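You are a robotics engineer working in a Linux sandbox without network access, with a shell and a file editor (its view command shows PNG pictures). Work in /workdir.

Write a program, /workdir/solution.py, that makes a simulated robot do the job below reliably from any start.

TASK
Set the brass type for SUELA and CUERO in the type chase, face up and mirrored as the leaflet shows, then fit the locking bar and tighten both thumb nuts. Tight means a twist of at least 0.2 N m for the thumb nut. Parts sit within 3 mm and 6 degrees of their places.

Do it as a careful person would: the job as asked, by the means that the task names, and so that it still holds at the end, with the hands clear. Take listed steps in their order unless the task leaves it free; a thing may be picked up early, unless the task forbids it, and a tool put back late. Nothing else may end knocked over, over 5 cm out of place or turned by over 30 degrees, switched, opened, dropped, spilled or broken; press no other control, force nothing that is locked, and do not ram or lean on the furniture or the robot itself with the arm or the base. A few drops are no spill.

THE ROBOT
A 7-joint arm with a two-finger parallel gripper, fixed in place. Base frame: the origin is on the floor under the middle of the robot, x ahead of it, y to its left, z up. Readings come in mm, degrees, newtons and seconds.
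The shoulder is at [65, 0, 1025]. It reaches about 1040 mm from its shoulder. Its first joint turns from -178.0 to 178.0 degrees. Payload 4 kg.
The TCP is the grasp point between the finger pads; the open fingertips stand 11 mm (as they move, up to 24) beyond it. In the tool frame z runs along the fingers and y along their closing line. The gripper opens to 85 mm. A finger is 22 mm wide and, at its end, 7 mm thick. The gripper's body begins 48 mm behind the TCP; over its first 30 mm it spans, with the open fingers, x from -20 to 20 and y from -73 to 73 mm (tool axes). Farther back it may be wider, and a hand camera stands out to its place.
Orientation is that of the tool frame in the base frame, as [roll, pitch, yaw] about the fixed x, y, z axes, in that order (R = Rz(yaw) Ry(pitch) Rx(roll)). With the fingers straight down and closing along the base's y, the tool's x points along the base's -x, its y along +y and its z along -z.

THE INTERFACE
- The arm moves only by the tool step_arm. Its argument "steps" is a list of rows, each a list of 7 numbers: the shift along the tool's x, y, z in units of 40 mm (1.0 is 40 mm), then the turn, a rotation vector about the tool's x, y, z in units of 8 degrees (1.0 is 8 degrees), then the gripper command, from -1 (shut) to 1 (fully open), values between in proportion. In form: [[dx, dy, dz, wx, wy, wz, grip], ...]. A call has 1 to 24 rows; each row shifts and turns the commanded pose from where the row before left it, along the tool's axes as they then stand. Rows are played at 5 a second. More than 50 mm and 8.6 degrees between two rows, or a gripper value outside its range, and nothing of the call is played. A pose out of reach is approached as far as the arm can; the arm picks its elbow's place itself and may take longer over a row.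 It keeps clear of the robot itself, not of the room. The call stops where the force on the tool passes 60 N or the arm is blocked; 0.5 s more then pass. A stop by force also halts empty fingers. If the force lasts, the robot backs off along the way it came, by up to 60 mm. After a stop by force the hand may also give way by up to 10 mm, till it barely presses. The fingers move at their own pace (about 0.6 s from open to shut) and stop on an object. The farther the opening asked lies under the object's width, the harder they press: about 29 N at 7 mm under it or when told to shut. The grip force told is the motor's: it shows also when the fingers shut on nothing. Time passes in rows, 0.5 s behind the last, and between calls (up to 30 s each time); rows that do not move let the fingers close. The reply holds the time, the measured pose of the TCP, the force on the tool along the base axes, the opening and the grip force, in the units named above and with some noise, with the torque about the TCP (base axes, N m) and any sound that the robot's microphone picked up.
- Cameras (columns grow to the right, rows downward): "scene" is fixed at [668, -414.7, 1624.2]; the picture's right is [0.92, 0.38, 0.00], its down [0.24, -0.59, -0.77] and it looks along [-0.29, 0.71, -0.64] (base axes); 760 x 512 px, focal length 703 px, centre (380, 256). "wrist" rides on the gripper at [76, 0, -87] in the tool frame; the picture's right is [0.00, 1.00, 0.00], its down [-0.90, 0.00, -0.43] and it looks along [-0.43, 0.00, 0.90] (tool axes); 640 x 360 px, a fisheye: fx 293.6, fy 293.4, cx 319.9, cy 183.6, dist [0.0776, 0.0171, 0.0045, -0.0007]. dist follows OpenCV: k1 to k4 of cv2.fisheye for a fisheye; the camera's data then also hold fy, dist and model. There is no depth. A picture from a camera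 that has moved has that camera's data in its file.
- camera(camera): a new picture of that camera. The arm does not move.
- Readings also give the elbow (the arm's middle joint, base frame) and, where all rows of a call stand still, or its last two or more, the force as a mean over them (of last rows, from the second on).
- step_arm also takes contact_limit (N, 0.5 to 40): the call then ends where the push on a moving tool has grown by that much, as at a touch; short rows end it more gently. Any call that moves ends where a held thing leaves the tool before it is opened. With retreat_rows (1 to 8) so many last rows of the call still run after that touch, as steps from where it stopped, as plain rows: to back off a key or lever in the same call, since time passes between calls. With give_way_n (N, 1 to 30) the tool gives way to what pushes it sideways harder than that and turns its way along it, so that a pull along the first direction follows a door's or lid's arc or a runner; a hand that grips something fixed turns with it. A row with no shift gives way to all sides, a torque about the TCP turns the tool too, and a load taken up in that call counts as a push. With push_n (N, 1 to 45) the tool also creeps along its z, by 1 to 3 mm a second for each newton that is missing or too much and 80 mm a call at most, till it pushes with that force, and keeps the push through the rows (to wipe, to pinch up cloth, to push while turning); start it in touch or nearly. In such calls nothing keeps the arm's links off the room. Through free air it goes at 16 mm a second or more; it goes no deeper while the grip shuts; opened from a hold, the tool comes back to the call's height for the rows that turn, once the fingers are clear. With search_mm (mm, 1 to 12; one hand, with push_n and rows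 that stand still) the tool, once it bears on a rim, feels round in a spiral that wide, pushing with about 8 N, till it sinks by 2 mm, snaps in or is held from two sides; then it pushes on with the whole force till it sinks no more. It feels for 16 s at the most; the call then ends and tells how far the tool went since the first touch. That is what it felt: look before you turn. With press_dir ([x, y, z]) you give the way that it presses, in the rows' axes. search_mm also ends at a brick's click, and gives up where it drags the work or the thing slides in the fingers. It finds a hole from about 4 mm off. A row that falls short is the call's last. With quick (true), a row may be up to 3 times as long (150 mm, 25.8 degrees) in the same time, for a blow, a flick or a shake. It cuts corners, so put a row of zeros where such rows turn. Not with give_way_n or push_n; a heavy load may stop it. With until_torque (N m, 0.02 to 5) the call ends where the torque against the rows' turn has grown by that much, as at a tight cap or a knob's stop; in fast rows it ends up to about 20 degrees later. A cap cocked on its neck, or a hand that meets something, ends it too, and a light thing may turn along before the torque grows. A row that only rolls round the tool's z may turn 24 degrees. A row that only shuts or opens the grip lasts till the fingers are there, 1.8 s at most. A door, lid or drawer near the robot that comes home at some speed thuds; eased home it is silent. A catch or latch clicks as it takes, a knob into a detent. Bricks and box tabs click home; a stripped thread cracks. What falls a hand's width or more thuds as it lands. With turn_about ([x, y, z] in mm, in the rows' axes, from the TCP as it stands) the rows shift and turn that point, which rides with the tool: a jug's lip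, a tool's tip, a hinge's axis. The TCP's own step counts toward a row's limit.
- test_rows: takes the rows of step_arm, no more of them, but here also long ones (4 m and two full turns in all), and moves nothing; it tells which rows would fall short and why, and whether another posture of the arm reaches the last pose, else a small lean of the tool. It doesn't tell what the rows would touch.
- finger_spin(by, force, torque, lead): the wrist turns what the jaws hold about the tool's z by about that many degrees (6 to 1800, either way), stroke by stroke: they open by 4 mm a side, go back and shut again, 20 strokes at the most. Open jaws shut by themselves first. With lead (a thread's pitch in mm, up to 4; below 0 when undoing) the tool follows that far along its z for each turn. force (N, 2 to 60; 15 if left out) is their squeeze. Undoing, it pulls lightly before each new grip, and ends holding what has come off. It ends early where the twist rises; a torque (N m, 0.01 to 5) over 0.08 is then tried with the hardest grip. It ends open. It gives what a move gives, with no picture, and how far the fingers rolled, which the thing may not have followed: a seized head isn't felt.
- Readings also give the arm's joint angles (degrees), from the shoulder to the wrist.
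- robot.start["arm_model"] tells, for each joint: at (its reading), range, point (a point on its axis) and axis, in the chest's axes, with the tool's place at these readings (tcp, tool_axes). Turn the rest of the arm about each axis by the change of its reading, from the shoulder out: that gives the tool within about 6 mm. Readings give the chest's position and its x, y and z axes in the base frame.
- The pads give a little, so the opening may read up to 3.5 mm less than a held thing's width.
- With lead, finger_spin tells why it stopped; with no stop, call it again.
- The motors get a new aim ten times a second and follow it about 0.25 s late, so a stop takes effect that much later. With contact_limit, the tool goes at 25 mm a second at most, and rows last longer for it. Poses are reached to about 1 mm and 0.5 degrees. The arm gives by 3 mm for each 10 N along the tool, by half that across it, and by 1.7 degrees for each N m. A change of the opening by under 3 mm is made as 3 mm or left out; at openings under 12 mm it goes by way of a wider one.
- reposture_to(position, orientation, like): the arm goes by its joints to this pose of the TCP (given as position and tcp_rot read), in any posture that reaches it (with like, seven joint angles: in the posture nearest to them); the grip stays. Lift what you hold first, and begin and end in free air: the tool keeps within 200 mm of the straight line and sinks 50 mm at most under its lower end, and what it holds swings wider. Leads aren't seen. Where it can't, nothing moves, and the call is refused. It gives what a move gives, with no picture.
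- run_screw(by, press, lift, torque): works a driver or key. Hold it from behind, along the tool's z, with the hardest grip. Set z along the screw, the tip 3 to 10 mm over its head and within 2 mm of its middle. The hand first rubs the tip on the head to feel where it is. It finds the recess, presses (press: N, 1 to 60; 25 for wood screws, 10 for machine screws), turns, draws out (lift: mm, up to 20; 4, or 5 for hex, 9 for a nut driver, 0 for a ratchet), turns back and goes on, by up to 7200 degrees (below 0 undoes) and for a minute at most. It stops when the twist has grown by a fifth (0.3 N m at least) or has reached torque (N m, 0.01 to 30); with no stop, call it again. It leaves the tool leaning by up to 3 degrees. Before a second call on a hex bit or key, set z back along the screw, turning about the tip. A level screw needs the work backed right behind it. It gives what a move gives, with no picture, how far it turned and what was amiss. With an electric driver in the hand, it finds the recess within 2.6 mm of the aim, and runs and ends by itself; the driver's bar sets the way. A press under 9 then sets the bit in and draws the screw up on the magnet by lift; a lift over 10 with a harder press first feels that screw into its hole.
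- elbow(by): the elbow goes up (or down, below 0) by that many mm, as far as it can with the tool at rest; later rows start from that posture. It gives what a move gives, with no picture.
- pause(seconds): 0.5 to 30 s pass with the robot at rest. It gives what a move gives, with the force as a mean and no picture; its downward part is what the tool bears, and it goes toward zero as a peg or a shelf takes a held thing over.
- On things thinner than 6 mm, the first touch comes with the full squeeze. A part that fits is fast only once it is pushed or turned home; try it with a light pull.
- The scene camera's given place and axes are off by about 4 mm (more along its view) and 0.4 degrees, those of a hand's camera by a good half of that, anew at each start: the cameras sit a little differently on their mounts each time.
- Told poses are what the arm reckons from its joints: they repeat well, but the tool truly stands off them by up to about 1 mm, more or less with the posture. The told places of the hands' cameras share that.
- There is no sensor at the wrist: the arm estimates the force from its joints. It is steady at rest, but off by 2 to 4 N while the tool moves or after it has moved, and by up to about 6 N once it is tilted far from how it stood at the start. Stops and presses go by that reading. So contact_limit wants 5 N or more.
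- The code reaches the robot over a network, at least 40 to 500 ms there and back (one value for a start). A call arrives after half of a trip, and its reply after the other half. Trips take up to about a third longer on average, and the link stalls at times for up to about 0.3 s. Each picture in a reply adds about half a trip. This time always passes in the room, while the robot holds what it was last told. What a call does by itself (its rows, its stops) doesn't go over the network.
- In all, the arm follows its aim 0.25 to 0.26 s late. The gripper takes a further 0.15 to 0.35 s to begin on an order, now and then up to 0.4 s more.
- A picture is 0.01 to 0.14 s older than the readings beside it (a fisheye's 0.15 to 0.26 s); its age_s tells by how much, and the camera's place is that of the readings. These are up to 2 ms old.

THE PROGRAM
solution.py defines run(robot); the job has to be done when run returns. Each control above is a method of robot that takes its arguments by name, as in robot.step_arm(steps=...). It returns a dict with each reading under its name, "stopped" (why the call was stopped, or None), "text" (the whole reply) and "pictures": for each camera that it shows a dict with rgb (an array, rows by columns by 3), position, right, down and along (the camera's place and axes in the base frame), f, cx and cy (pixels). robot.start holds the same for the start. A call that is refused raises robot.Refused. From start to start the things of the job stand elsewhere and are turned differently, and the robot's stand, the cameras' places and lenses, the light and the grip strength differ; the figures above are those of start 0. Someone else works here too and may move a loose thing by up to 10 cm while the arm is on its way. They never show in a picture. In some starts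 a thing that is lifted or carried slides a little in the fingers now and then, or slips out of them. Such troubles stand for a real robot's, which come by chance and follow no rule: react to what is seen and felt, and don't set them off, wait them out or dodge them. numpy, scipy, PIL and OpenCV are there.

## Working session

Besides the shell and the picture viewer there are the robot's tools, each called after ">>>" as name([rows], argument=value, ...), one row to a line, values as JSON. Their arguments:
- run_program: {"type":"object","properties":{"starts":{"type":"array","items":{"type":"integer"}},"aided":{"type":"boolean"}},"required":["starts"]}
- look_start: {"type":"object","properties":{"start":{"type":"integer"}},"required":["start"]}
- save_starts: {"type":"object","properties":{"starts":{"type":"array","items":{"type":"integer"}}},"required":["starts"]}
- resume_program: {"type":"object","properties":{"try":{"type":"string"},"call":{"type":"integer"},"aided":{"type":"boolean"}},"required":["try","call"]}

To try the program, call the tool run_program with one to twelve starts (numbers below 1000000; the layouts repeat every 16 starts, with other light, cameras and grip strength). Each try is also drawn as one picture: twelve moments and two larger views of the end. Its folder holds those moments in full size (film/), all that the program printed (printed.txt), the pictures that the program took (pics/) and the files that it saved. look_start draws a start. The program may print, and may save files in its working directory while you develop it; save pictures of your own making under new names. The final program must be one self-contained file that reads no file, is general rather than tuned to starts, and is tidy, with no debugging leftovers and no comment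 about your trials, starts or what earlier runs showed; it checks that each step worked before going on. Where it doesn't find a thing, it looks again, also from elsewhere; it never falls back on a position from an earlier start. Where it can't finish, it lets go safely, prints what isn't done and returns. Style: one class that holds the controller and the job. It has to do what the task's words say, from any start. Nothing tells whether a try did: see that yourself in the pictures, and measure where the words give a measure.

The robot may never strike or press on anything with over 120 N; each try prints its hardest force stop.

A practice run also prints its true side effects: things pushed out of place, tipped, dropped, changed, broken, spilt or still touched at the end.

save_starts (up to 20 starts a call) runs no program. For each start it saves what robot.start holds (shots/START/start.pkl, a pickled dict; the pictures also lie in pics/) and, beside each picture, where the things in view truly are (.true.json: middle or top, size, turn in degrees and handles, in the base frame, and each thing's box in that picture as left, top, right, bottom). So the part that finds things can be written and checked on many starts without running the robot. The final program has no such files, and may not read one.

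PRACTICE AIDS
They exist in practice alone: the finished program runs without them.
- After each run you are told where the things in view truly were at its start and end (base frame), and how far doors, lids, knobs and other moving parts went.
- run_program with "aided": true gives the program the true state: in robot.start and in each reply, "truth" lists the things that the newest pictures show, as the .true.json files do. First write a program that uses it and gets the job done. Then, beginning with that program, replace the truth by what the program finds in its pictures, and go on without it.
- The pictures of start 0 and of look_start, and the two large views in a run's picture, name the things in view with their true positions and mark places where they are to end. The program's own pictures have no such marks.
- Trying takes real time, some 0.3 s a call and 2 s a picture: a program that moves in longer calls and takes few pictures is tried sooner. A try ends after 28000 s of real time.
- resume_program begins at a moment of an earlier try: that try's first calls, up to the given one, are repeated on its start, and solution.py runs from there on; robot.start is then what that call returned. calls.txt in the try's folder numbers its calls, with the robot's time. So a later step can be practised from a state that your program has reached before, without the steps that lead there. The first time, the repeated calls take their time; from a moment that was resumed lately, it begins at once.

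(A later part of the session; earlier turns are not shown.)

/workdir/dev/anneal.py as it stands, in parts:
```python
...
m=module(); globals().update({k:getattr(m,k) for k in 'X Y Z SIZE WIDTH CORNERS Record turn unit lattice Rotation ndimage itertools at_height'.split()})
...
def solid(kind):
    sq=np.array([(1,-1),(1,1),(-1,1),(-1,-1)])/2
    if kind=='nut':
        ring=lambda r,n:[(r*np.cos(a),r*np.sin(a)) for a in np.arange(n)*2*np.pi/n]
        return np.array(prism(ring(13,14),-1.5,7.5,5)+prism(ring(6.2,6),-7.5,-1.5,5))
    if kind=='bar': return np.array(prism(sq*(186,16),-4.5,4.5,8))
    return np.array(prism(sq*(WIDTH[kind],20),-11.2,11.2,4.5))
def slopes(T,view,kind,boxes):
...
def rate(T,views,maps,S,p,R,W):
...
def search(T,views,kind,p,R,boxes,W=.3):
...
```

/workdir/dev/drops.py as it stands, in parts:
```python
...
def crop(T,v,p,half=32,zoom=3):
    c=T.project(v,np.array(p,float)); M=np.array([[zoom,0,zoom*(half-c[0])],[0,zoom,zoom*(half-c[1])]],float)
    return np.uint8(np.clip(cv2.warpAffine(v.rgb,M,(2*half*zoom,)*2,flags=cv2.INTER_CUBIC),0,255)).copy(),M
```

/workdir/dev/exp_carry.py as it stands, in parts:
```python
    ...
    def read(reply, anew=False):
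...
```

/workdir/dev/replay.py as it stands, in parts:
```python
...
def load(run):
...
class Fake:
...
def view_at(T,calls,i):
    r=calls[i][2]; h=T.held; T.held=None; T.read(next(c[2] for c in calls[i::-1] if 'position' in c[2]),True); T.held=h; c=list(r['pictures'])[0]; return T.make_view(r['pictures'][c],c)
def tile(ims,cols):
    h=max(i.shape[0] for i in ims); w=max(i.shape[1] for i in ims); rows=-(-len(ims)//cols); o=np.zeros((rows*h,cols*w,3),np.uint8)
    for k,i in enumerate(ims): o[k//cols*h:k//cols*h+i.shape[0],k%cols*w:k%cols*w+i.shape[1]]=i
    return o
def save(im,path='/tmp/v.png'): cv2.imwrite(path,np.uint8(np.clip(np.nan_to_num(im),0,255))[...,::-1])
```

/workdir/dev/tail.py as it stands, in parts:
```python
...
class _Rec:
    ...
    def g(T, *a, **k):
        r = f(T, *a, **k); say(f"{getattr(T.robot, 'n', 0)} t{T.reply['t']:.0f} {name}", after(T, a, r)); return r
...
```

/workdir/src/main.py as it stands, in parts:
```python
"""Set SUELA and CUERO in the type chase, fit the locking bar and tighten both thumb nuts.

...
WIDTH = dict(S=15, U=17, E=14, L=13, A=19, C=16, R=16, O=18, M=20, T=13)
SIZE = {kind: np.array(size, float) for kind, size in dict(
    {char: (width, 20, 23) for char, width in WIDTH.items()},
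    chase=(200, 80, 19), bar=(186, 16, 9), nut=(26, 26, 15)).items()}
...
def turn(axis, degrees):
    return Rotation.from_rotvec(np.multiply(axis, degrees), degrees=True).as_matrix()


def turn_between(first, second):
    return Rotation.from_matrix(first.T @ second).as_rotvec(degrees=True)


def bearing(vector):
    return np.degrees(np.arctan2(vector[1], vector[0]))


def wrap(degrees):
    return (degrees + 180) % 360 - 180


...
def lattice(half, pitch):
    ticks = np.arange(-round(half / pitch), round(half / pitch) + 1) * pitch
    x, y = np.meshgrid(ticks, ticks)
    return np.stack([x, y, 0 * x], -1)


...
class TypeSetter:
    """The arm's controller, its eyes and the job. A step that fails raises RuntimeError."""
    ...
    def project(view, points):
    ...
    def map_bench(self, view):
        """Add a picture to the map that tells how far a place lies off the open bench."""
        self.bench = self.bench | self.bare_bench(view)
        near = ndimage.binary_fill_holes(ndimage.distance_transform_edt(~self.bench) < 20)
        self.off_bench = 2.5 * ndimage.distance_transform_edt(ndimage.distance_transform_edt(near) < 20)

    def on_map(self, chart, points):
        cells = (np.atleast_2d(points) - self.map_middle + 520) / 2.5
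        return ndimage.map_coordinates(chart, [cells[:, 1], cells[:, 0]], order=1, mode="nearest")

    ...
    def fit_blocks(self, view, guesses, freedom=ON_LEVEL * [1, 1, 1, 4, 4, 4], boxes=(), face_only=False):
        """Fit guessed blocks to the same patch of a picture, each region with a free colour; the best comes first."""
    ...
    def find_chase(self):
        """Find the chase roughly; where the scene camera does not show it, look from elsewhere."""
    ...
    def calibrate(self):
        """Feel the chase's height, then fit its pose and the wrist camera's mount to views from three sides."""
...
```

View /tmp/v.png

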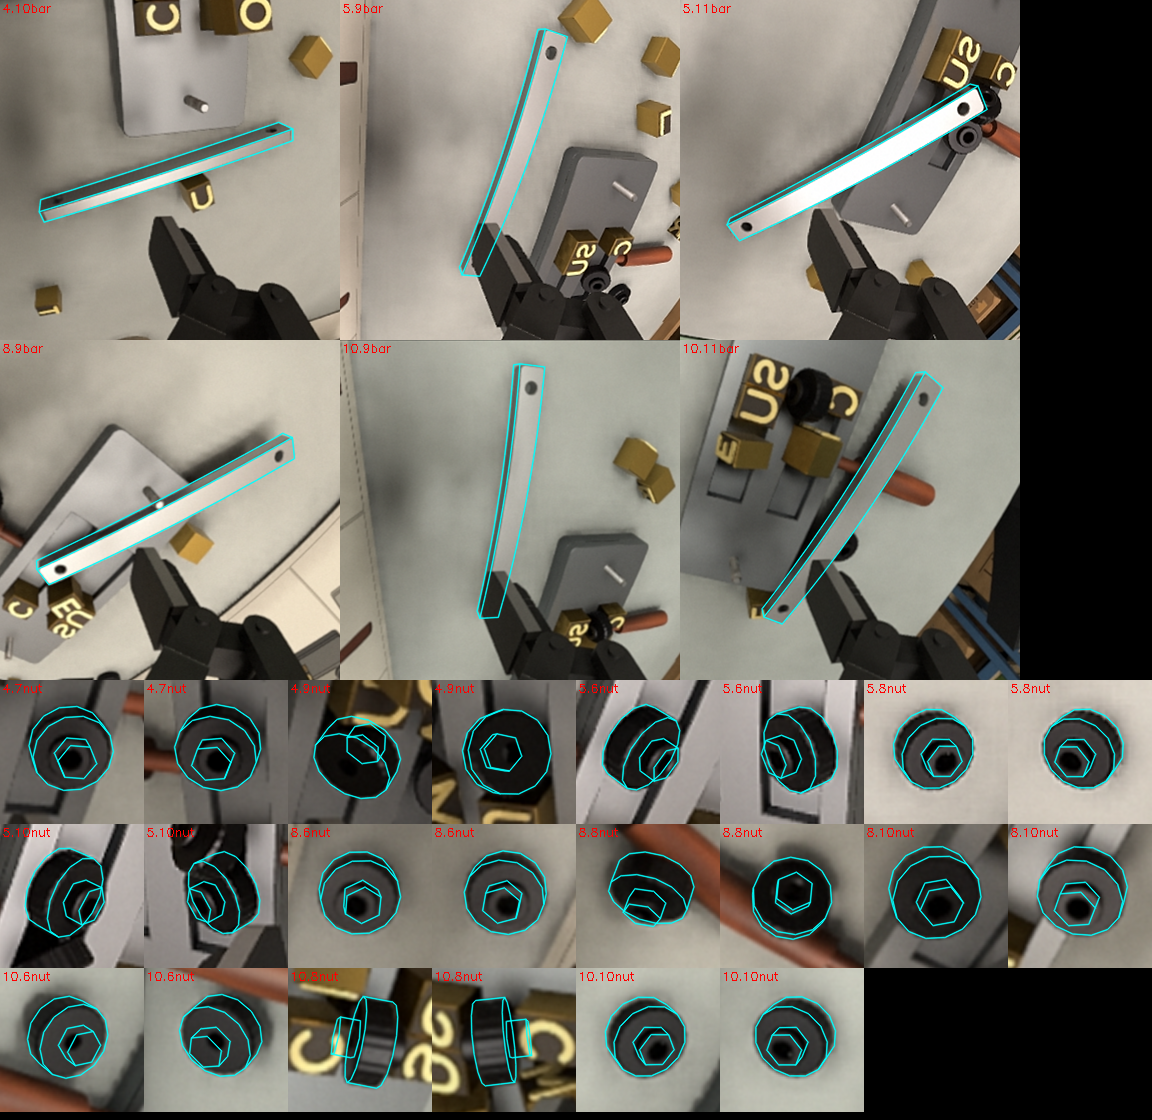

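```bash
cd /workdir && grep -h "slide" runs/014_*/log.txt runs/013_start{2,12,13}/log.txt | grep -v "open [0-9]\.\|open 1[0-8]" | cut -c1-150 | head -50; grep -c "^#" runs/014_*/log.txt runs/013_start{2,12,13}/log.txt
cat > /tmp/a.py <<'E'
import sys,re; sys.path.insert(0,'/workdir/dev')
from anneal import *
ims=[]; data=[]
for run in ['011','012_start0','012_start1','012_start2','012_start3','015_start4','015_start5','015_start8','015_start10']:
    calls=load(run); d=glob.glob(f'/workdir/runs/{run}*')[0]
    lines=open(d+('/log.txt' if run>'015' else '/printed.txt')).read().split('\n')
    T=m.TypeSetter(Fake(calls)); l=[x for x in lines if 'calibrate' in x][0]
    T.mount=np.array([float(x) for x in re.search(r'mount \[(.*)\]',l).group(1).split()])
    for x in lines:
        if ' recognise ' in x: kind=x.split('recognise ')[1].split('[')[0]
        if ' pick held' in x: hp=np.array([float(y) for y in re.search(r'held \[(.*?)\]',x).group(1).split()])
        if ' check_letter' in x and kind in WIDTH:
            i=int(x.split()[0]); v=view_at(T,calls,i)
            t=min([t for t in calls[i][2]['truth'] if 'letter' in t['name']],key=lambda t:np.linalg.norm(T.p-t['centre']))
            data.append(dict(run=run,i=i,kind=kind,hp=hp,v=v,p=T.p,R=T.R,t=t))
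for d in data: d['v'].rgb=np.uint8(d['v'].rgb)
pickle.dump(data,open('/tmp/inhand.pkl','wb')); print(len(data))
for d in data[::4][:24]:
    im,_=crop(T,d['v'],d['p']+d['R']@d['hp'],45,2); ims.append(im)
save(tile(ims,6))
E
python /tmp/a.py
```

```text
  slide letter e type [-5.6  0.7 23.9] -> [-5.5  0.6 26.2] tilt 1 open 20.0 z 778.2 t 13.3 feel
  slide letter u type [ 2.6  0.3 23.7] -> [ 3.5  0.5 26.3] tilt 1 open 19.9 z 831.3 t 10.8 back
runs/014_start12/log.txt:44
runs/014_start13/log.txt:41
runs/014_start2/log.txt:36
runs/013_start2/log.txt:0
runs/013_start12/log.txt:0
runs/013_start13/log.txt:0
112
```

View /tmp/v.png

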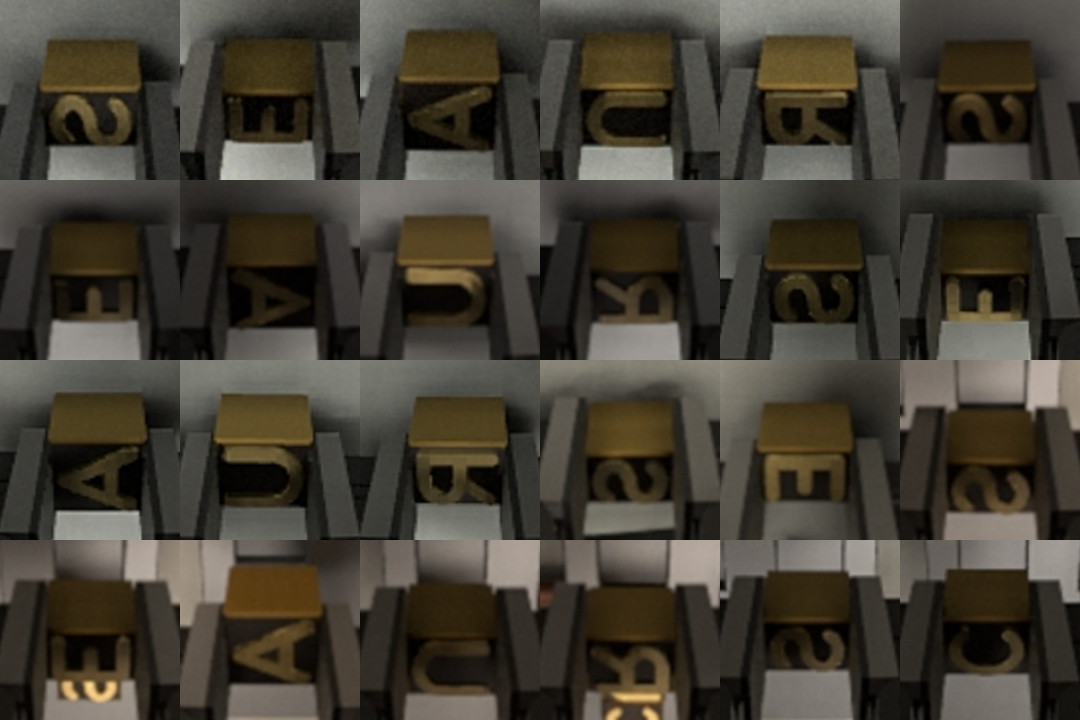

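```bash
cd /workdir && cat > /tmp/a.py <<'E'
import sys,re; sys.path.insert(0,'/workdir/dev')
from anneal import *
data=pickle.load(open('/tmp/inhand.pkl','rb'))
T=m.TypeSetter(Fake(pickle.load(open('/tmp/015_start4.pkl','rb'))))
rows=[]
for k,d in enumerate(data):
    v=d['v']; v.rgb=np.float32(v.rgb); R=d['R']; p=d['p']+R@d['hp']
    yaw=m.bearing(R[:,0]); yaw+=180*(abs(m.wrap(yaw-d['t']['yaw']))>90)
    b=Record(kind=d['kind'],p=p,R=turn(Z,yaw)); fx=np.array([[*R[:,0],0,0,0]]); fxy=np.array([[*R[:,0],0,0,0],[*R[:,1],0,0,0]])
    out=[]
    for fr,fo in ((fx,False),(fx,True),(fxy,True)):
        f=T.fit_blocks(v,[b],fr,face_only=fo); out+=[(f[0].p-p)@R[:,0],f[0].score] if f else [np.nan]*2
    out+=[(f[0].p-p)@R[:,1]]
    tr=(d['t']['centre']-p)@R
    rows.append(np.r_[k%2,tr,out])
    if k%2 and k%6==1: print(d['run'],d['kind'],rows[-1],d['t']['tilt'])
rows=np.array(rows); h=rows[rows[:,0]==1]; g=rows[rows[:,0]==0]
print('grasp: mean',np.nanmean(g,0),'std',np.nanstd(g,0)); print('hover: mean',np.nanmean(h,0),'std',np.nanstd(h,0)); print('min',np.nanmin(rows,0),'max',np.nanmax(rows,0))
for c in (4,6,8): print(c,np.nanstd(h[:,c]-h[:,1]),np.nanstd(h[:,c]-g[:len(h),c]))
E
python /tmp/a.py
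```

```text
011 S [ 1.    0.09  0.12 -0.58 -0.15  0.8  -0.18  0.64 -0.18  0.67 -0.33] 0
011 L [ 1.    0.15  0.3  -0.41 -1.04  0.87 -1.23  0.82 -1.22  0.84 -0.44] 1
011 U [ 1.    1.46 -0.03 -0.2   0.67  0.85  0.74  0.81  0.62  0.84  0.84] 0
011 O [ 1.    2.12 -0.25  0.1   2.12  0.73  2.21  0.77  2.12  0.84  0.9 ] 0
012_start0 E [ 1.    1.07  0.23 -0.4   1.6   0.85  2.35  0.88  2.37  0.89  0.21] 0
012_start0 C [ 1.   -1.29 -0.58 -0.68 -0.13  0.92 -0.1   0.83 -0.12  0.85  0.33] 1
012_start0 R [ 1.   -0.93 -0.76 -0.43  0.02  0.83  0.57  0.82  0.47  0.85  0.35] 1
012_start1 U [ 1.    1.3   0.45 -1.28  1.71  0.91  2.05  0.91  2.05  0.94 -0.8 ] 0
012_start1 A [ 1.   -1.22 -0.53 -1.3  -2.43  0.73 -3.2   0.64 -3.    0.67  0.68] 0
012_start1 E [ 1.    1.98 -0.57 -1.56 -0.24  0.78 -0.32  0.75 -0.3   0.76  0.09] 4
012_start2 S [ 1.   -1.88  0.5  -0.71 -0.79  0.77 -1.42  0.4  -2.7   0.83  1.34] 0
012_start3 S [ 1.   -1.38  0.6  -0.9  -0.23  0.84 -0.66  0.71 -0.73  0.74  0.33] 0
012_start3 L [ 1.    0.59 -1.31 -0.9  -0.03  0.75 -0.34  0.68 -0.33  0.79 -1.21] 1
012_start3 U [ 1.   -0.29  0.57 -0.84 -0.51  0.81 -1.1   0.75 -1.09  0.76 -0.46] 0
012_start3 O [ 1.    1.33 -0.18 -0.9   0.39  0.71  0.11  0.58  0.24  0.63  0.76] 0
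015_start4 C [ 1.    2.09 -0.49 -0.7  -0.35  0.7  -0.78  0.57 -0.72  0.83  1.44] 0
015_start5 C [ 1.   -1.96 -0.07 -0.5  -0.54  0.75 -0.82  0.74 -0.81  0.74  0.23] 0
015_start8 U [ 1.    1.07  0.58 -1.2   2.45  0.86  0.    0.54  2.67  0.92 -0.53] 0
015_start10 U [ 1.    0.63  0.78 -0.88 -1.38  0.88 -1.73  0.75 -2.    0.78  0.6 ] 0
grasp: mean [ 0.    0.38 -0.   -0.73 -0.05  0.77 -0.09  0.67 -0.09  0.74  0.15] std [0.   1.16 0.46 0.31 1.13 0.08 1.31 0.15 1.25 0.13 1.02]
hover: mean [ 1.    0.35 -0.05 -0.63 -0.18  0.79 -0.1   0.66 -0.12  0.74  0.16] std [0.   1.13 0.54 0.53 1.12 0.06 1.28 0.14 1.39 0.12 0.78]
min [ 0.   -1.96 -1.43 -1.56 -3.2   0.52 -4.27  0.35 -4.11  0.35 -1.67] max [1.   2.96 1.12 2.19 3.08 0.92 4.41 0.93 4.59 0.94 2.14]
4 1.2700682405576615 1.5786863195543217
6 1.5567371228727453 1.8834788806030978
8 1.5885954938306448 1.9368645861323888
```

```bash
cd /workdir && cat >> /tmp/a.py <<'E'
print()
for k in range(1,len(data)):
    a,b=data[k-1],data[k]
    if a['run']==b['run'] and (a['hp']==b['hp']).all() and b['p'][2]>a['p'][2]+20:
        print(b['run'][-3:],b['kind'],'hp %.1f'%b['hp'][0],'true %.1f %.1f'%(rows[k-1,1],rows[k,1]),'whole %.1f %.1f'%(rows[k-1,4],rows[k,4]),'face %.1f %.1f'%(rows[k-1,8],rows[k,8]),b['t']['tilt'],end=' | ' if k%4<2 else '\n')
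E
python /tmp/a.py | tail -32
```

```text
min [ 0.   -1.96 -1.43 -1.56 -3.2   0.52 -4.27  0.35 -4.11  0.35 -1.67] max [1.   2.96 1.12 2.19 3.08 0.92 4.41 0.93 4.59 0.94 2.14]
4 1.2700682405576615 1.5786863195543217
6 1.5567371228727453 1.8834788806030978
8 1.5885954938306448 1.9368645861323888

011 S hp 5.2 true 0.4 0.1 whole -0.5 -0.1 face -1.1 -0.2 0 | 011 U hp 3.2 true 0.9 0.6 whole -0.3 -0.4 face -0.7 -0.8 0
011 E hp -5.5 true 0.5 1.9 whole 0.1 1.7 face 0.1 1.9 0 | 011 L hp 5.4 true 1.3 0.1 whole -0.6 -1.0 face -1.1 -1.2 1
011 A hp 3.1 true 1.4 1.1 whole 0.2 0.3 face -0.1 0.3 0 | 011 C hp -4.5 true -0.2 1.5 whole -0.6 0.8 face -1.0 0.9 1
011 U hp -4.5 true 0.1 1.5 whole 0.0 0.7 face -0.1 0.6 0 | 011 E hp 5.3 true 0.7 -0.6 whole -0.3 -1.3 face -1.0 -1.6 1
011 R hp 3.7 true -0.1 -0.7 whole 0.0 -1.5 face 0.2 -2.1 0 | 011 O hp -4.0 true 1.0 2.1 whole -0.2 2.1 face -0.8 2.1 0
rt0 S hp 4.9 true 0.6 1.3 whole -0.1 -0.5 face -0.9 -0.9 0 | rt0 U hp 3.2 true 0.5 0.8 whole -0.5 -1.1 face -0.7 -1.6 0
rt0 E hp -5.0 true 1.3 1.1 whole -0.0 1.6 face -0.5 2.4 0 | rt0 L hp -6.0 true 0.6 0.7 whole -0.7 0.2 face -0.5 0.8 0
rt0 A hp -2.7 true -0.1 -1.1 whole 0.1 -0.1 face -0.2 -0.3 0 | rt0 C hp -4.2 true -1.1 -1.3 whole -0.3 -0.1 face -0.5 -0.1 1
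rt0 U hp 3.6 true 0.6 0.8 whole -0.5 -1.1 face -0.6 -1.1 0 | rt0 E hp -6.1 true -0.2 -0.8 whole -1.5 0.2 face -1.5 0.2 1
rt0 R hp -4.5 true -0.4 -0.9 whole 0.2 0.0 face -0.1 0.5 1 | rt0 O hp 3.5 true -1.5 -0.6 whole -0.1 -3.0 face -1.1 4.6 0
rt1 S hp 3.3 true 1.4 1.2 whole 0.0 -0.2 face -0.9 -0.2 0 | rt1 U hp -4.0 true 1.4 1.3 whole -0.6 1.7 face -0.9 2.0 0
rt1 E hp -5.7 true 0.3 0.1 whole -0.3 1.0 face -0.5 1.3 0 | rt1 L hp 5.6 true -1.3 -0.8 whole -0.2 -3.2 face -0.5 -1.5 1
rt1 A hp 3.5 true -0.8 -1.2 whole -0.1 -2.4 face -0.1 -3.0 0 | rt1 C hp 4.7 true 0.8 0.7 whole -0.7 -1.2 face -1.0 -1.4 0
rt1 U hp 3.6 true 1.5 0.6 whole -0.4 -0.9 face -0.4 -1.1 0 | rt1 E hp 4.9 true 1.9 2.0 whole -0.2 -0.2 face -0.4 -0.3 4
rt1 R hp 4.7 true 0.6 1.2 whole 0.1 -1.1 face -0.0 -1.1 0 | rt1 O hp 4.0 true 2.2 1.9 whole -0.1 0.1 face -0.2 0.2 0
rt2 S hp -4.3 true -1.8 -1.9 whole -0.5 -0.8 face -1.3 -2.7 0 | rt2 U hp 4.1 true 0.4 0.9 whole 0.1 0.5 face 0.1 0.6 0
rt2 E hp 5.6 true 0.2 -0.2 whole -0.3 -0.4 face -0.5 -0.8 0 | rt3 S hp -4.3 true -1.4 -1.5 whole -0.2 -2.0 face -0.7 -4.1 0 | rt3 U hp -3.8 true 0.9 0.8 whole -0.2 -0.2 face -0.7 -0.5 1
rt3 E hp -6.0 true 1.4 1.4 whole 0.0 0.0 face -0.1 0.0 0 | rt3 L hp 6.5 true 0.6 1.0 whole -0.0 1.6 face -0.3 1.6 1
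rt3 A hp 3.2 true -0.2 0.9 whole -0.1 1.4 face -0.0 1.7 0 | rt3 C hp 4.7 true 1.4 1.2 whole 0.2 1.6 face 0.3 1.9 0
rt3 U hp -4.0 true -0.3 -1.8 whole -0.5 -2.2 face -1.1 1.0 0 | rt3 E hp 6.0 true 0.9 2.3 whole -0.1 2.0 face -0.4 2.2 0
rt3 R hp -5.2 true 0.6 -2.0 whole -0.3 -2.2 face -1.3 -0.2 0 | rt3 O hp 3.5 true 1.3 3.0 whole 0.4 3.0 face 0.2 3.1 1
rt4 S hp -6.0 true 2.7 2.4 whole -0.2 3.1 face -1.0 3.5 0 | rt4 U hp 3.9 true -1.4 -1.0 whole -0.4 -2.6 face -0.9 0.3 0
rt4 C hp -4.5 true 2.1 2.1 whole -0.4 2.5 face -0.7 2.6 0 | rt5 S hp -5.1 true -0.8 -0.5 whole 0.4 -0.7 face 0.1 -0.5 0
rt5 U hp 4.6 true 0.9 0.1 whole -0.3 1.0 face -1.0 0.9 0 | rt5 C hp 4.9 true -2.0 -1.2 whole -0.5 -1.0 face -0.8 -1.3 0
rt8 S hp 4.0 true 0.9 0.3 whole 0.0 1.7 face 0.1 2.1 0 | rt8 U hp 3.9 true 2.1 1.1 whole 0.5 2.4 face 0.6 2.7 0
rt8 C hp 4.6 true -0.9 -0.5 whole -0.5 2.2 face -0.5 2.6 1 | t10 S hp 4.5 true -0.4 0.0 whole -0.1 0.9 face 0.3 1.0 0
t10 U hp -4.4 true 0.3 0.6 whole 0.3 -1.4 face 0.3 -2.0 0 | t10 C hp -4.2 true 0.2 -0.8 whole -0.2 -2.1 face -0.4 0.8 1
```

```bash
cd /workdir && cat > /tmp/b.py <<'E'
import sys,re; sys.path.insert(0,'/workdir/dev')
from anneal import *
data=pickle.load(open('/tmp/inhand.pkl','rb'))
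T=m.TypeSetter(Fake(pickle.load(open('/tmp/015_start4.pkl','rb'))))
ims=[]
for d in data:
    if d['run'] in('015_start4','015_start8'):
        v=d['v']; print(d['run'],d['kind'],(v.told-d['p'])@d['R'],m.turn_between(np.eye(3),d['R'].T@v.told_R), T.project(v,d['p']+d['R']@d['hp']))
        zoom=3; im=cv2.resize(v.rgb[200:320,270:370],None,fx=zoom,fy=zoom,interpolation=cv2.INTER_CUBIC); im=np.uint8(np.clip(im*1.5,0,255))
        for y in range(0,360,30): im[y,:20]=(255,0,0)
        ims.append(im)
save(tile(ims[:4]+ims[6:10],4))
E
python /tmp/b.py
```

```text
015_start4 S [ 73.98  -0.14 -86.47] [-19.97 -20.08  88.38] [316.85 234.08]
015_start4 S [ 76.51  -0.97 -86.07] [-19.96 -19.96  88.42] [318.32 239.28]
015_start4 U [ 76.61  -0.6  -86.2 ] [-19.98 -19.96  88.36] [317.22 223.24]
015_start4 U [ 74.55   0.96 -86.01] [-20.03 -20.05  88.32] [313.85 219.31]
015_start4 C [ 74.31   0.99 -86.33] [-20.03 -20.03  88.42] [314.18 232.42]
015_start4 C [ 76.92  -1.13 -86.43] [-19.95 -19.96  88.35] [318.54 237.23]
015_start8 S [ 76.01   1.16 -86.1 ] [-20.11 -19.97  88.34] [310.16 214.87]
015_start8 S [ 77.    -0.4  -86.13] [-19.94 -19.94  88.3 ] [313.93 217.33]
015_start8 U [ 76.72  -0.32 -86.37] [-19.93 -19.91  88.34] [313.98 232.37]
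015_start8 U [ 74.8    0.92 -86.26] [-20.01 -19.95  88.36] [310.9  213.38]
015_start8 U [ 76.95  -0.37 -86.53] [-19.94 -19.93  88.34] [313.89 217.32]
015_start8 C [ 76.36   0.92 -85.97] [-20.04 -19.89  88.33] [310.61 214.76]
015_start8 C [ 77.    -0.35 -86.1 ] [-19.92 -19.98  88.32] [314.01 215.9 ]
```

View /tmp/v.png

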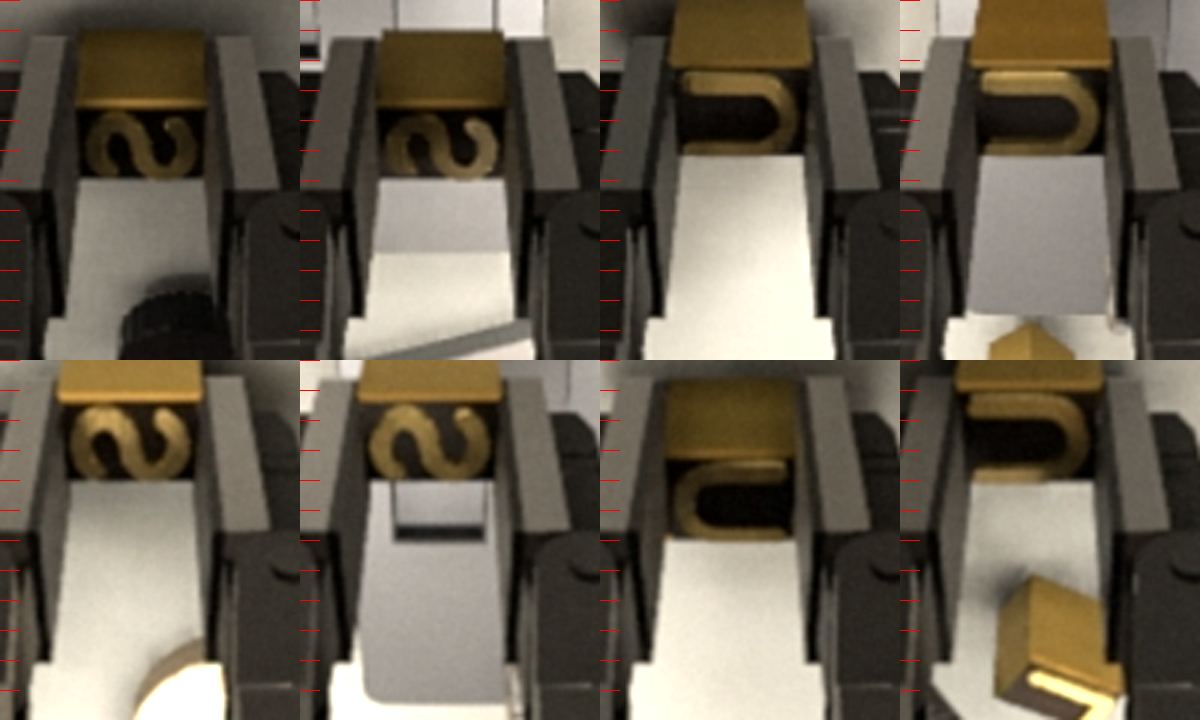

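```bash
cd /workdir && cat > /tmp/b.py <<'E'
import sys,re; sys.path.insert(0,'/workdir/dev')
from anneal import *
for run in ['011','012_start0','012_start1','012_start3','015_start4','015_start5','015_start8','015_start10']:
    d=glob.glob(f'/workdir/runs/{run}*')[0]; A=[];b=[];P=[];rot=[]
    with open(d+'/calls.pkl','rb') as f:
        while True:
            try: n,k,r=pickle.load(f)
            except EOFError: break
            if 'position' in r: p=np.array(r['position']); R=Rotation.from_euler('xyz',r['tcp_rot'],degrees=True).as_matrix()
            if 'wrist' in (r.get('pictures') or {}):
                v=r['pictures']['wrist']; A.append(np.c_[R,np.eye(3)]); b.append(v['position']-p); P.append(p); rot.append(m.turn_between(np.eye(3),R.T@np.column_stack([v['right'],v['down'],v['along']])))
    A=np.array(A);b=np.array(b); x=np.linalg.lstsq(np.r_[A.reshape(-1,6),[[0,0,0,0,0,.01]]],np.r_[b.ravel(),0],rcond=None)[0]; res=b-A@x
    print(run,len(b),'c',x[:3],'delta',x[3:],'res',res.std(0),abs(res).max(0),'rot',np.mean(rot,0),np.std(rot,0))
E
python /tmp/b.py
```

```text
011 63 c [ 75.71  -0.03 -86.88] delta [-0.12  1.15 -0.44] res [0.14 0.16 0.14] [0.35 0.39 0.3 ] rot [-20.   -19.97  88.32] [0.04 0.03 0.03]
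012_start0 60 c [ 75.72   0.01 -87.26] delta [-0.77  0.95 -0.93] res [0.19 0.15 0.15] [0.44 0.37 0.46] rot [-20.   -19.98  88.33] [0.03 0.03 0.03]
012_start1 59 c [ 75.69   0.02 -87.17] delta [-1.55  0.54 -1.05] res [0.17 0.17 0.15] [0.43 0.42 0.35] rot [-20.02 -19.98  88.33] [0.05 0.04 0.03]
012_start3 64 c [ 75.69  -0.03 -86.87] delta [ 0.92 -1.04 -0.64] res [0.18 0.14 0.17] [0.55 0.37 0.44] rot [-20.   -19.97  88.3 ] [0.04 0.04 0.03]
015_start4 116 c [ 75.71   0.03 -87.86] delta [-1.54 -0.04 -1.66] res [0.16 0.17 0.17] [0.53 0.46 0.39] rot [-19.98 -19.99  88.38] [0.03 0.05 0.03]
015_start5 130 c [ 75.67  -0.01 -86.64] delta [ 0.03 -1.36 -0.36] res [0.16 0.16 0.17] [0.38 0.39 0.45] rot [-19.98 -19.99  88.41] [0.04 0.04 0.03]
015_start8 122 c [ 75.7    0.01 -86.71] delta [ 0.53 -1.3  -0.44] res [0.16 0.16 0.15] [0.49 0.49 0.36] rot [-20.   -19.98  88.32] [0.05 0.06 0.03]
015_start10 130 c [ 75.71   0.03 -77.87] delta [ 1.35 -0.23  8.44] res [0.16 0.16 0.14] [0.42 0.4  0.41] rot [-19.98 -20.    88.46] [0.06 0.1  0.04]
```

```bash
cd /workdir && cat > /tmp/b.py <<'E'
import sys,re; sys.path.insert(0,'/workdir/dev')
from anneal import *
for run in ['011','012_start0','012_start1','012_start2','012_start3','015_start4','015_start5','015_start8','015_start10']:
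    d=glob.glob(f'/workdir/runs/{run}*')[0]; calls=[]
    with open(d+'/calls.pkl','rb') as f:
        while len(calls)<60:
            n,k,r=pickle.load(f)
            if 'position' in r: p=np.array(r['position']); R=Rotation.from_euler('xyz',r['tcp_rot'],degrees=True).as_matrix()
            if r.get('pictures'): r['pictures']={c:{**v,'rgb':cv2.imdecode(v['rgb'],1)} for c,v in r['pictures'].items()}
            if 'wrist' in (r.get('pictures') or {}): r['pictures']['wrist']['position']=p+R@[75.7,0,-87]
            calls.append((n,k,r))
    T=m.TypeSetter(Fake(calls)); T.find_chase(); T.calibrate()
    t=[t for c in calls for t in c[2].get('truth') or [] if 'chase' in t['name']][0]
    print(run,T.mount,'%.2f'%T.chase.score,'level %.1f'%T.level,(T.chase.p+T.chase.R@[0,-41.5,0]-t['centre'])@T.chase.R)
E
python /tmp/b.py
```

```text
011 [ 3.34 -0.39  2.46 -0.02  0.17 -0.13] 0.94 level 739.9 [  0.47   1.7  -10.6 ]
012_start0 [ 2.28  1.13 -1.44 -0.25 -0.3   0.2 ] 0.89 level 739.8 [  0.17   1.73 -10.7 ]
012_start1 [ 1.48  1.58 -0.17 -0.07  0.04 -0.13] 0.91 level 739.3 [  0.04   1.01 -11.2 ]
012_start2 [ 1.92 -0.75 -3.17 -0.26  0.12 -0.1 ] 0.92 level 739.9 [ -0.07   0.72 -10.6 ]
012_start3 [-0.21  2.39  0.09 -0.19  0.06 -0.04] 0.91 level 739.6 [ -0.31   1.71 -10.9 ]
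015_start4 [ 2.54 -0.22 -3.95  0.15 -0.3   0.03] 0.94 level 739.8 [ -0.04   0.44 -10.7 ]
015_start5 [ 0.87  0.11 -1.2  -0.43 -0.03  0.01] 0.94 level 740.0 [  0.1    0.81 -10.5 ]
015_start8 [ 2.94  1.46 -1.99 -0.5   0.09  0.05] 0.90 level 739.4 [  0.47   1.61 -11.1 ]
015_start10 [-1.77 -1.59 -0.77 -0.15 -0.07 -0.06] 0.92 level 739.8 [  0.56   0.38 -10.7 ]
```

```bash
cd /workdir && cat > dev/surveys.py <<'E'
import sys,re; sys.path.insert(0,'/workdir/dev')
from drops import *
def surveys(m, runs=['011','012_start0','012_start1','012_start2','012_start3','015_start4','015_start5','015_start8','015_start10']):
    for run in runs:
        cache=f'/tmp/sv_{run}.pkl'
        if not os.path.exists(cache):
            d=glob.glob(f'/workdir/runs/{run}*')[0]; calls=load(d)
            lines=open(d+('/log.txt' if run>'015' else '/printed.txt')).read().split('\n')
            for n,k,r in calls:
                if 'position' in r: p=np.array(r['position']); R=m.Rotation.from_euler('xyz',r['tcp_rot'],degrees=True).as_matrix()
                if 'wrist' in (r.get('pictures') or {}): r['pictures']['wrist']['position']=p+R@[75.7,0,-87]
            T=m.TypeSetter(Fake(calls)); T.find_chase(); T.calibrate(); out=[]
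            for l in lines:
                if ' survey ' in l:
                    i=int(l.split()[0]); idx=[j for j in range(i+1) if calls[j][0]=='camera'][-4:]
                    vs=[view_at(T,calls,j) for j in idx]; tr=[]
                    for j in idx: tr+=[t for t in calls[j][2]['truth'] if not any(np.linalg.norm(np.subtract(t['centre'],u['centre']))<3 for u in tr)]
                    for v in vs: T.map_bench(v); v.rgb=np.uint8(v.rgb)
                    if vs[0].p[2]>1030 and len(out)<2: out.append((vs,tr))
            pickle.dump((calls[:1],{k:getattr(T,k) for k in 'mount level chase white bench off_bench map_middle back'.split()},out),open(cache,'wb'))
        calls,state,out=pickle.load(open(cache,'rb'))
        for k,(vs,tr) in enumerate(out):
            T=m.TypeSetter(Fake(calls)); T.__dict__.update(state)
            for v in vs: v.rgb=np.float32(v.rgb)
            for t in tr: n=t['name']; t['kind']=n[7].upper() if 'letter' in n else 'bar' if 'locking bar' in n else 'nut' if 'thumb nut' in n else None; t['centre']=np.array(t['centre'])
            yield f'{run}.{k}',T,vs,tr
E
cat > /tmp/b.py <<'E'
import sys,re; sys.path.insert(0,'/workdir/dev')
from anneal import *
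from surveys import surveys
for name,T,vs,tr in surveys(m):
    for kind in ('nut','bar','C'):
        t0=time.time(); rng=np.random.default_rng(0)
        boxes=[(t['centre'],turn(Z,t['yaw']),SIZE[t['kind']]) for t in tr if t['kind'] and t['kind']!=kind and not t['tilt']]
        def scatter(p):
            N=len(p); p=p*[1,1,0]+Z*(T.level+rng.uniform(4,30,(N,1)))
            return p,Rotation.from_euler('xyz',np.c_[rng.uniform(0,360,N),rng.normal(0,8 if kind=='bar' else 90,N),rng.uniform(0,360,N)],degrees=True).as_matrix()
        g=(T.map_middle+lattice(380,7)).reshape(-1,3); g=g[T.on_map(T.off_bench,g)<10]
        p,R=scatter(g); S=solid(kind); maps=[cv2.GaussianBlur(slopes(T,v,kind,boxes),(0,0),4) for v in vs]
        W=1 if kind=='bar' else .3
        s=rate(T,vs,maps,S,p,R,W); out=[]
        for _ in range(4):
            i=s.argmax(); s[np.linalg.norm((p-p[i])[:,:2],axis=1)<(60 if kind=='bar' else 25)]=-1e9
            f=search(T,vs,kind,*scatter(p[i]+rng.normal(0,20 if kind=='bar' else 6,(1500,3))),boxes,W)
            e=min([np.linalg.norm(t['centre']-f.p) for t in tr if t['kind']==kind] or [999]); out.append(f"{f.score:.0f}@{e:.0f}"+(f"/z{f.p[2]-T.level+3*f.R[2,2]:.1f}" if kind=='nut' and e<12 else ''))
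        print(name,kind,len(g),*out,'%.0fs'%(time.time()-t0),end=' | ',flush=True)
    print()
E
timeout 570 python /tmp/b.py
```

```text
011.0 nut 6541 100@7/z10.6 55@164 69@4/z8.7 61@165 3s | 011.0 bar 6541 300@183 277@364 276@368 252@363 5s | 011.0 C 6541 72@1 72@1 21@134 19@121 3s | 
011.1 nut 6541 100@6/z10.2 54@66 63@73 48@175 4s | 011.1 bar 6541 299@178 276@292 276@289 252@301 5s | 011.1 C 6541 18@7 12@88 20@343 19@335 3s | 
012_start0.0 nut 7138 70@7/z4.6 55@272 63@260 37@370 4s | 012_start0.0 bar 7138 313@131 300@108 409@1 278@284 5s | 012_start0.0 C 7138 65@1 65@1 21@96 20@84 3s | 
012_start1.0 nut 6972 104@6/z11.0 69@7/z11.3 42@355 40@365 4s | 012_start1.0 bar 6972 255@180 276@301 227@132 195@122 5s | 012_start1.0 C 6972 79@1 79@1 13@207 19@183 3s | 
012_start2.0 nut 6316 95@4/z7.5 67@7/z11.5 95@4/z7.3 41@321 4s | 012_start2.0 bar 6316 282@451 273@277 282@443 277@460 5s | 012_start2.0 C 6316 53@1 53@1 19@368 18@318 3s | 
012_start2.1 nut 6316 95@4/z8.5 66@8/z11.8 95@4/z8.5 41@322 4s | 012_start2.1 bar 6316 275@453 277@443 274@455 165@211 5s | 012_start2.1 C 6316 61@157 53@1 53@1 18@375 3s | 
012_start3.0 nut 6470 135@5/z9.2 66@199 57@190 134@5/z9.6 4s | 012_start3.0 bar 6470 279@309 291@2 280@312 244@159 5s | 012_start3.0 C 6470 70@1 70@1 18@149 19@140 3s | 
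012_start3.1 nut 6470 136@5/z9.0 66@200 136@5/z8.9 57@190 4s | 012_start3.1 bar 6470 282@309 248@157 283@307 289@1 5s | 012_start3.1 C 6470 78@2 19@182 19@153 19@215 3s | 
015_start4.0 nut 6838 126@7/z11.2 74@7/z11.1 61@150 55@177 3s | 015_start4.0 bar 6838 280@463 270@340 243@307 271@352 5s | 015_start4.0 C 6838 36@1 36@1 12@103 18@234 3s | 
015_start5.0 nut 6672 105@5/z8.9 64@8/z11.9 63@242 63@242 3s | 015_start5.0 bar 6672 276@226 266@213 341@1 238@311 5s | 015_start5.0 C 6672 61@1 61@1 18@183 18@240 3s | 
015_start5.1 nut 6672 104@3/z7.3 62@243 64@8/z11.6 62@243 3s | 015_start5.1 bar 6672 279@241 265@214 318@9 232@308 5s | 015_start5.1 C 6672 60@1 60@1 18@183 18@231 3s | 
015_start8.0 nut 7386 68@200 56@159 58@6/z10.7 66@8/z12.6 3s | 015_start8.0 bar 7386 234@218 225@274 273@560 162@335 5s | 015_start8.0 C 7386 27@2 19@486 11@128 21@494 3s | 
015_start10.0 nut 7292 137@6/z9.6 78@5/z7.6 66@96 58@137 3s | 015_start10.0 bar 7292 218@297 270@15 262@351 237@252 4s | 015_start10.0 C 7292 53@1 53@0 19@296 18@311 3s | 
015_start10.1 nut 7292 75@6/z11.2 67@98 59@139 47@5/z6.9 3s | 015_start10.1 bar 7292 229@162 170@245 209@96 317@3 5s | 015_start10.1 C 7292 33@2 20@574 22@559 23@588 2s | 
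```

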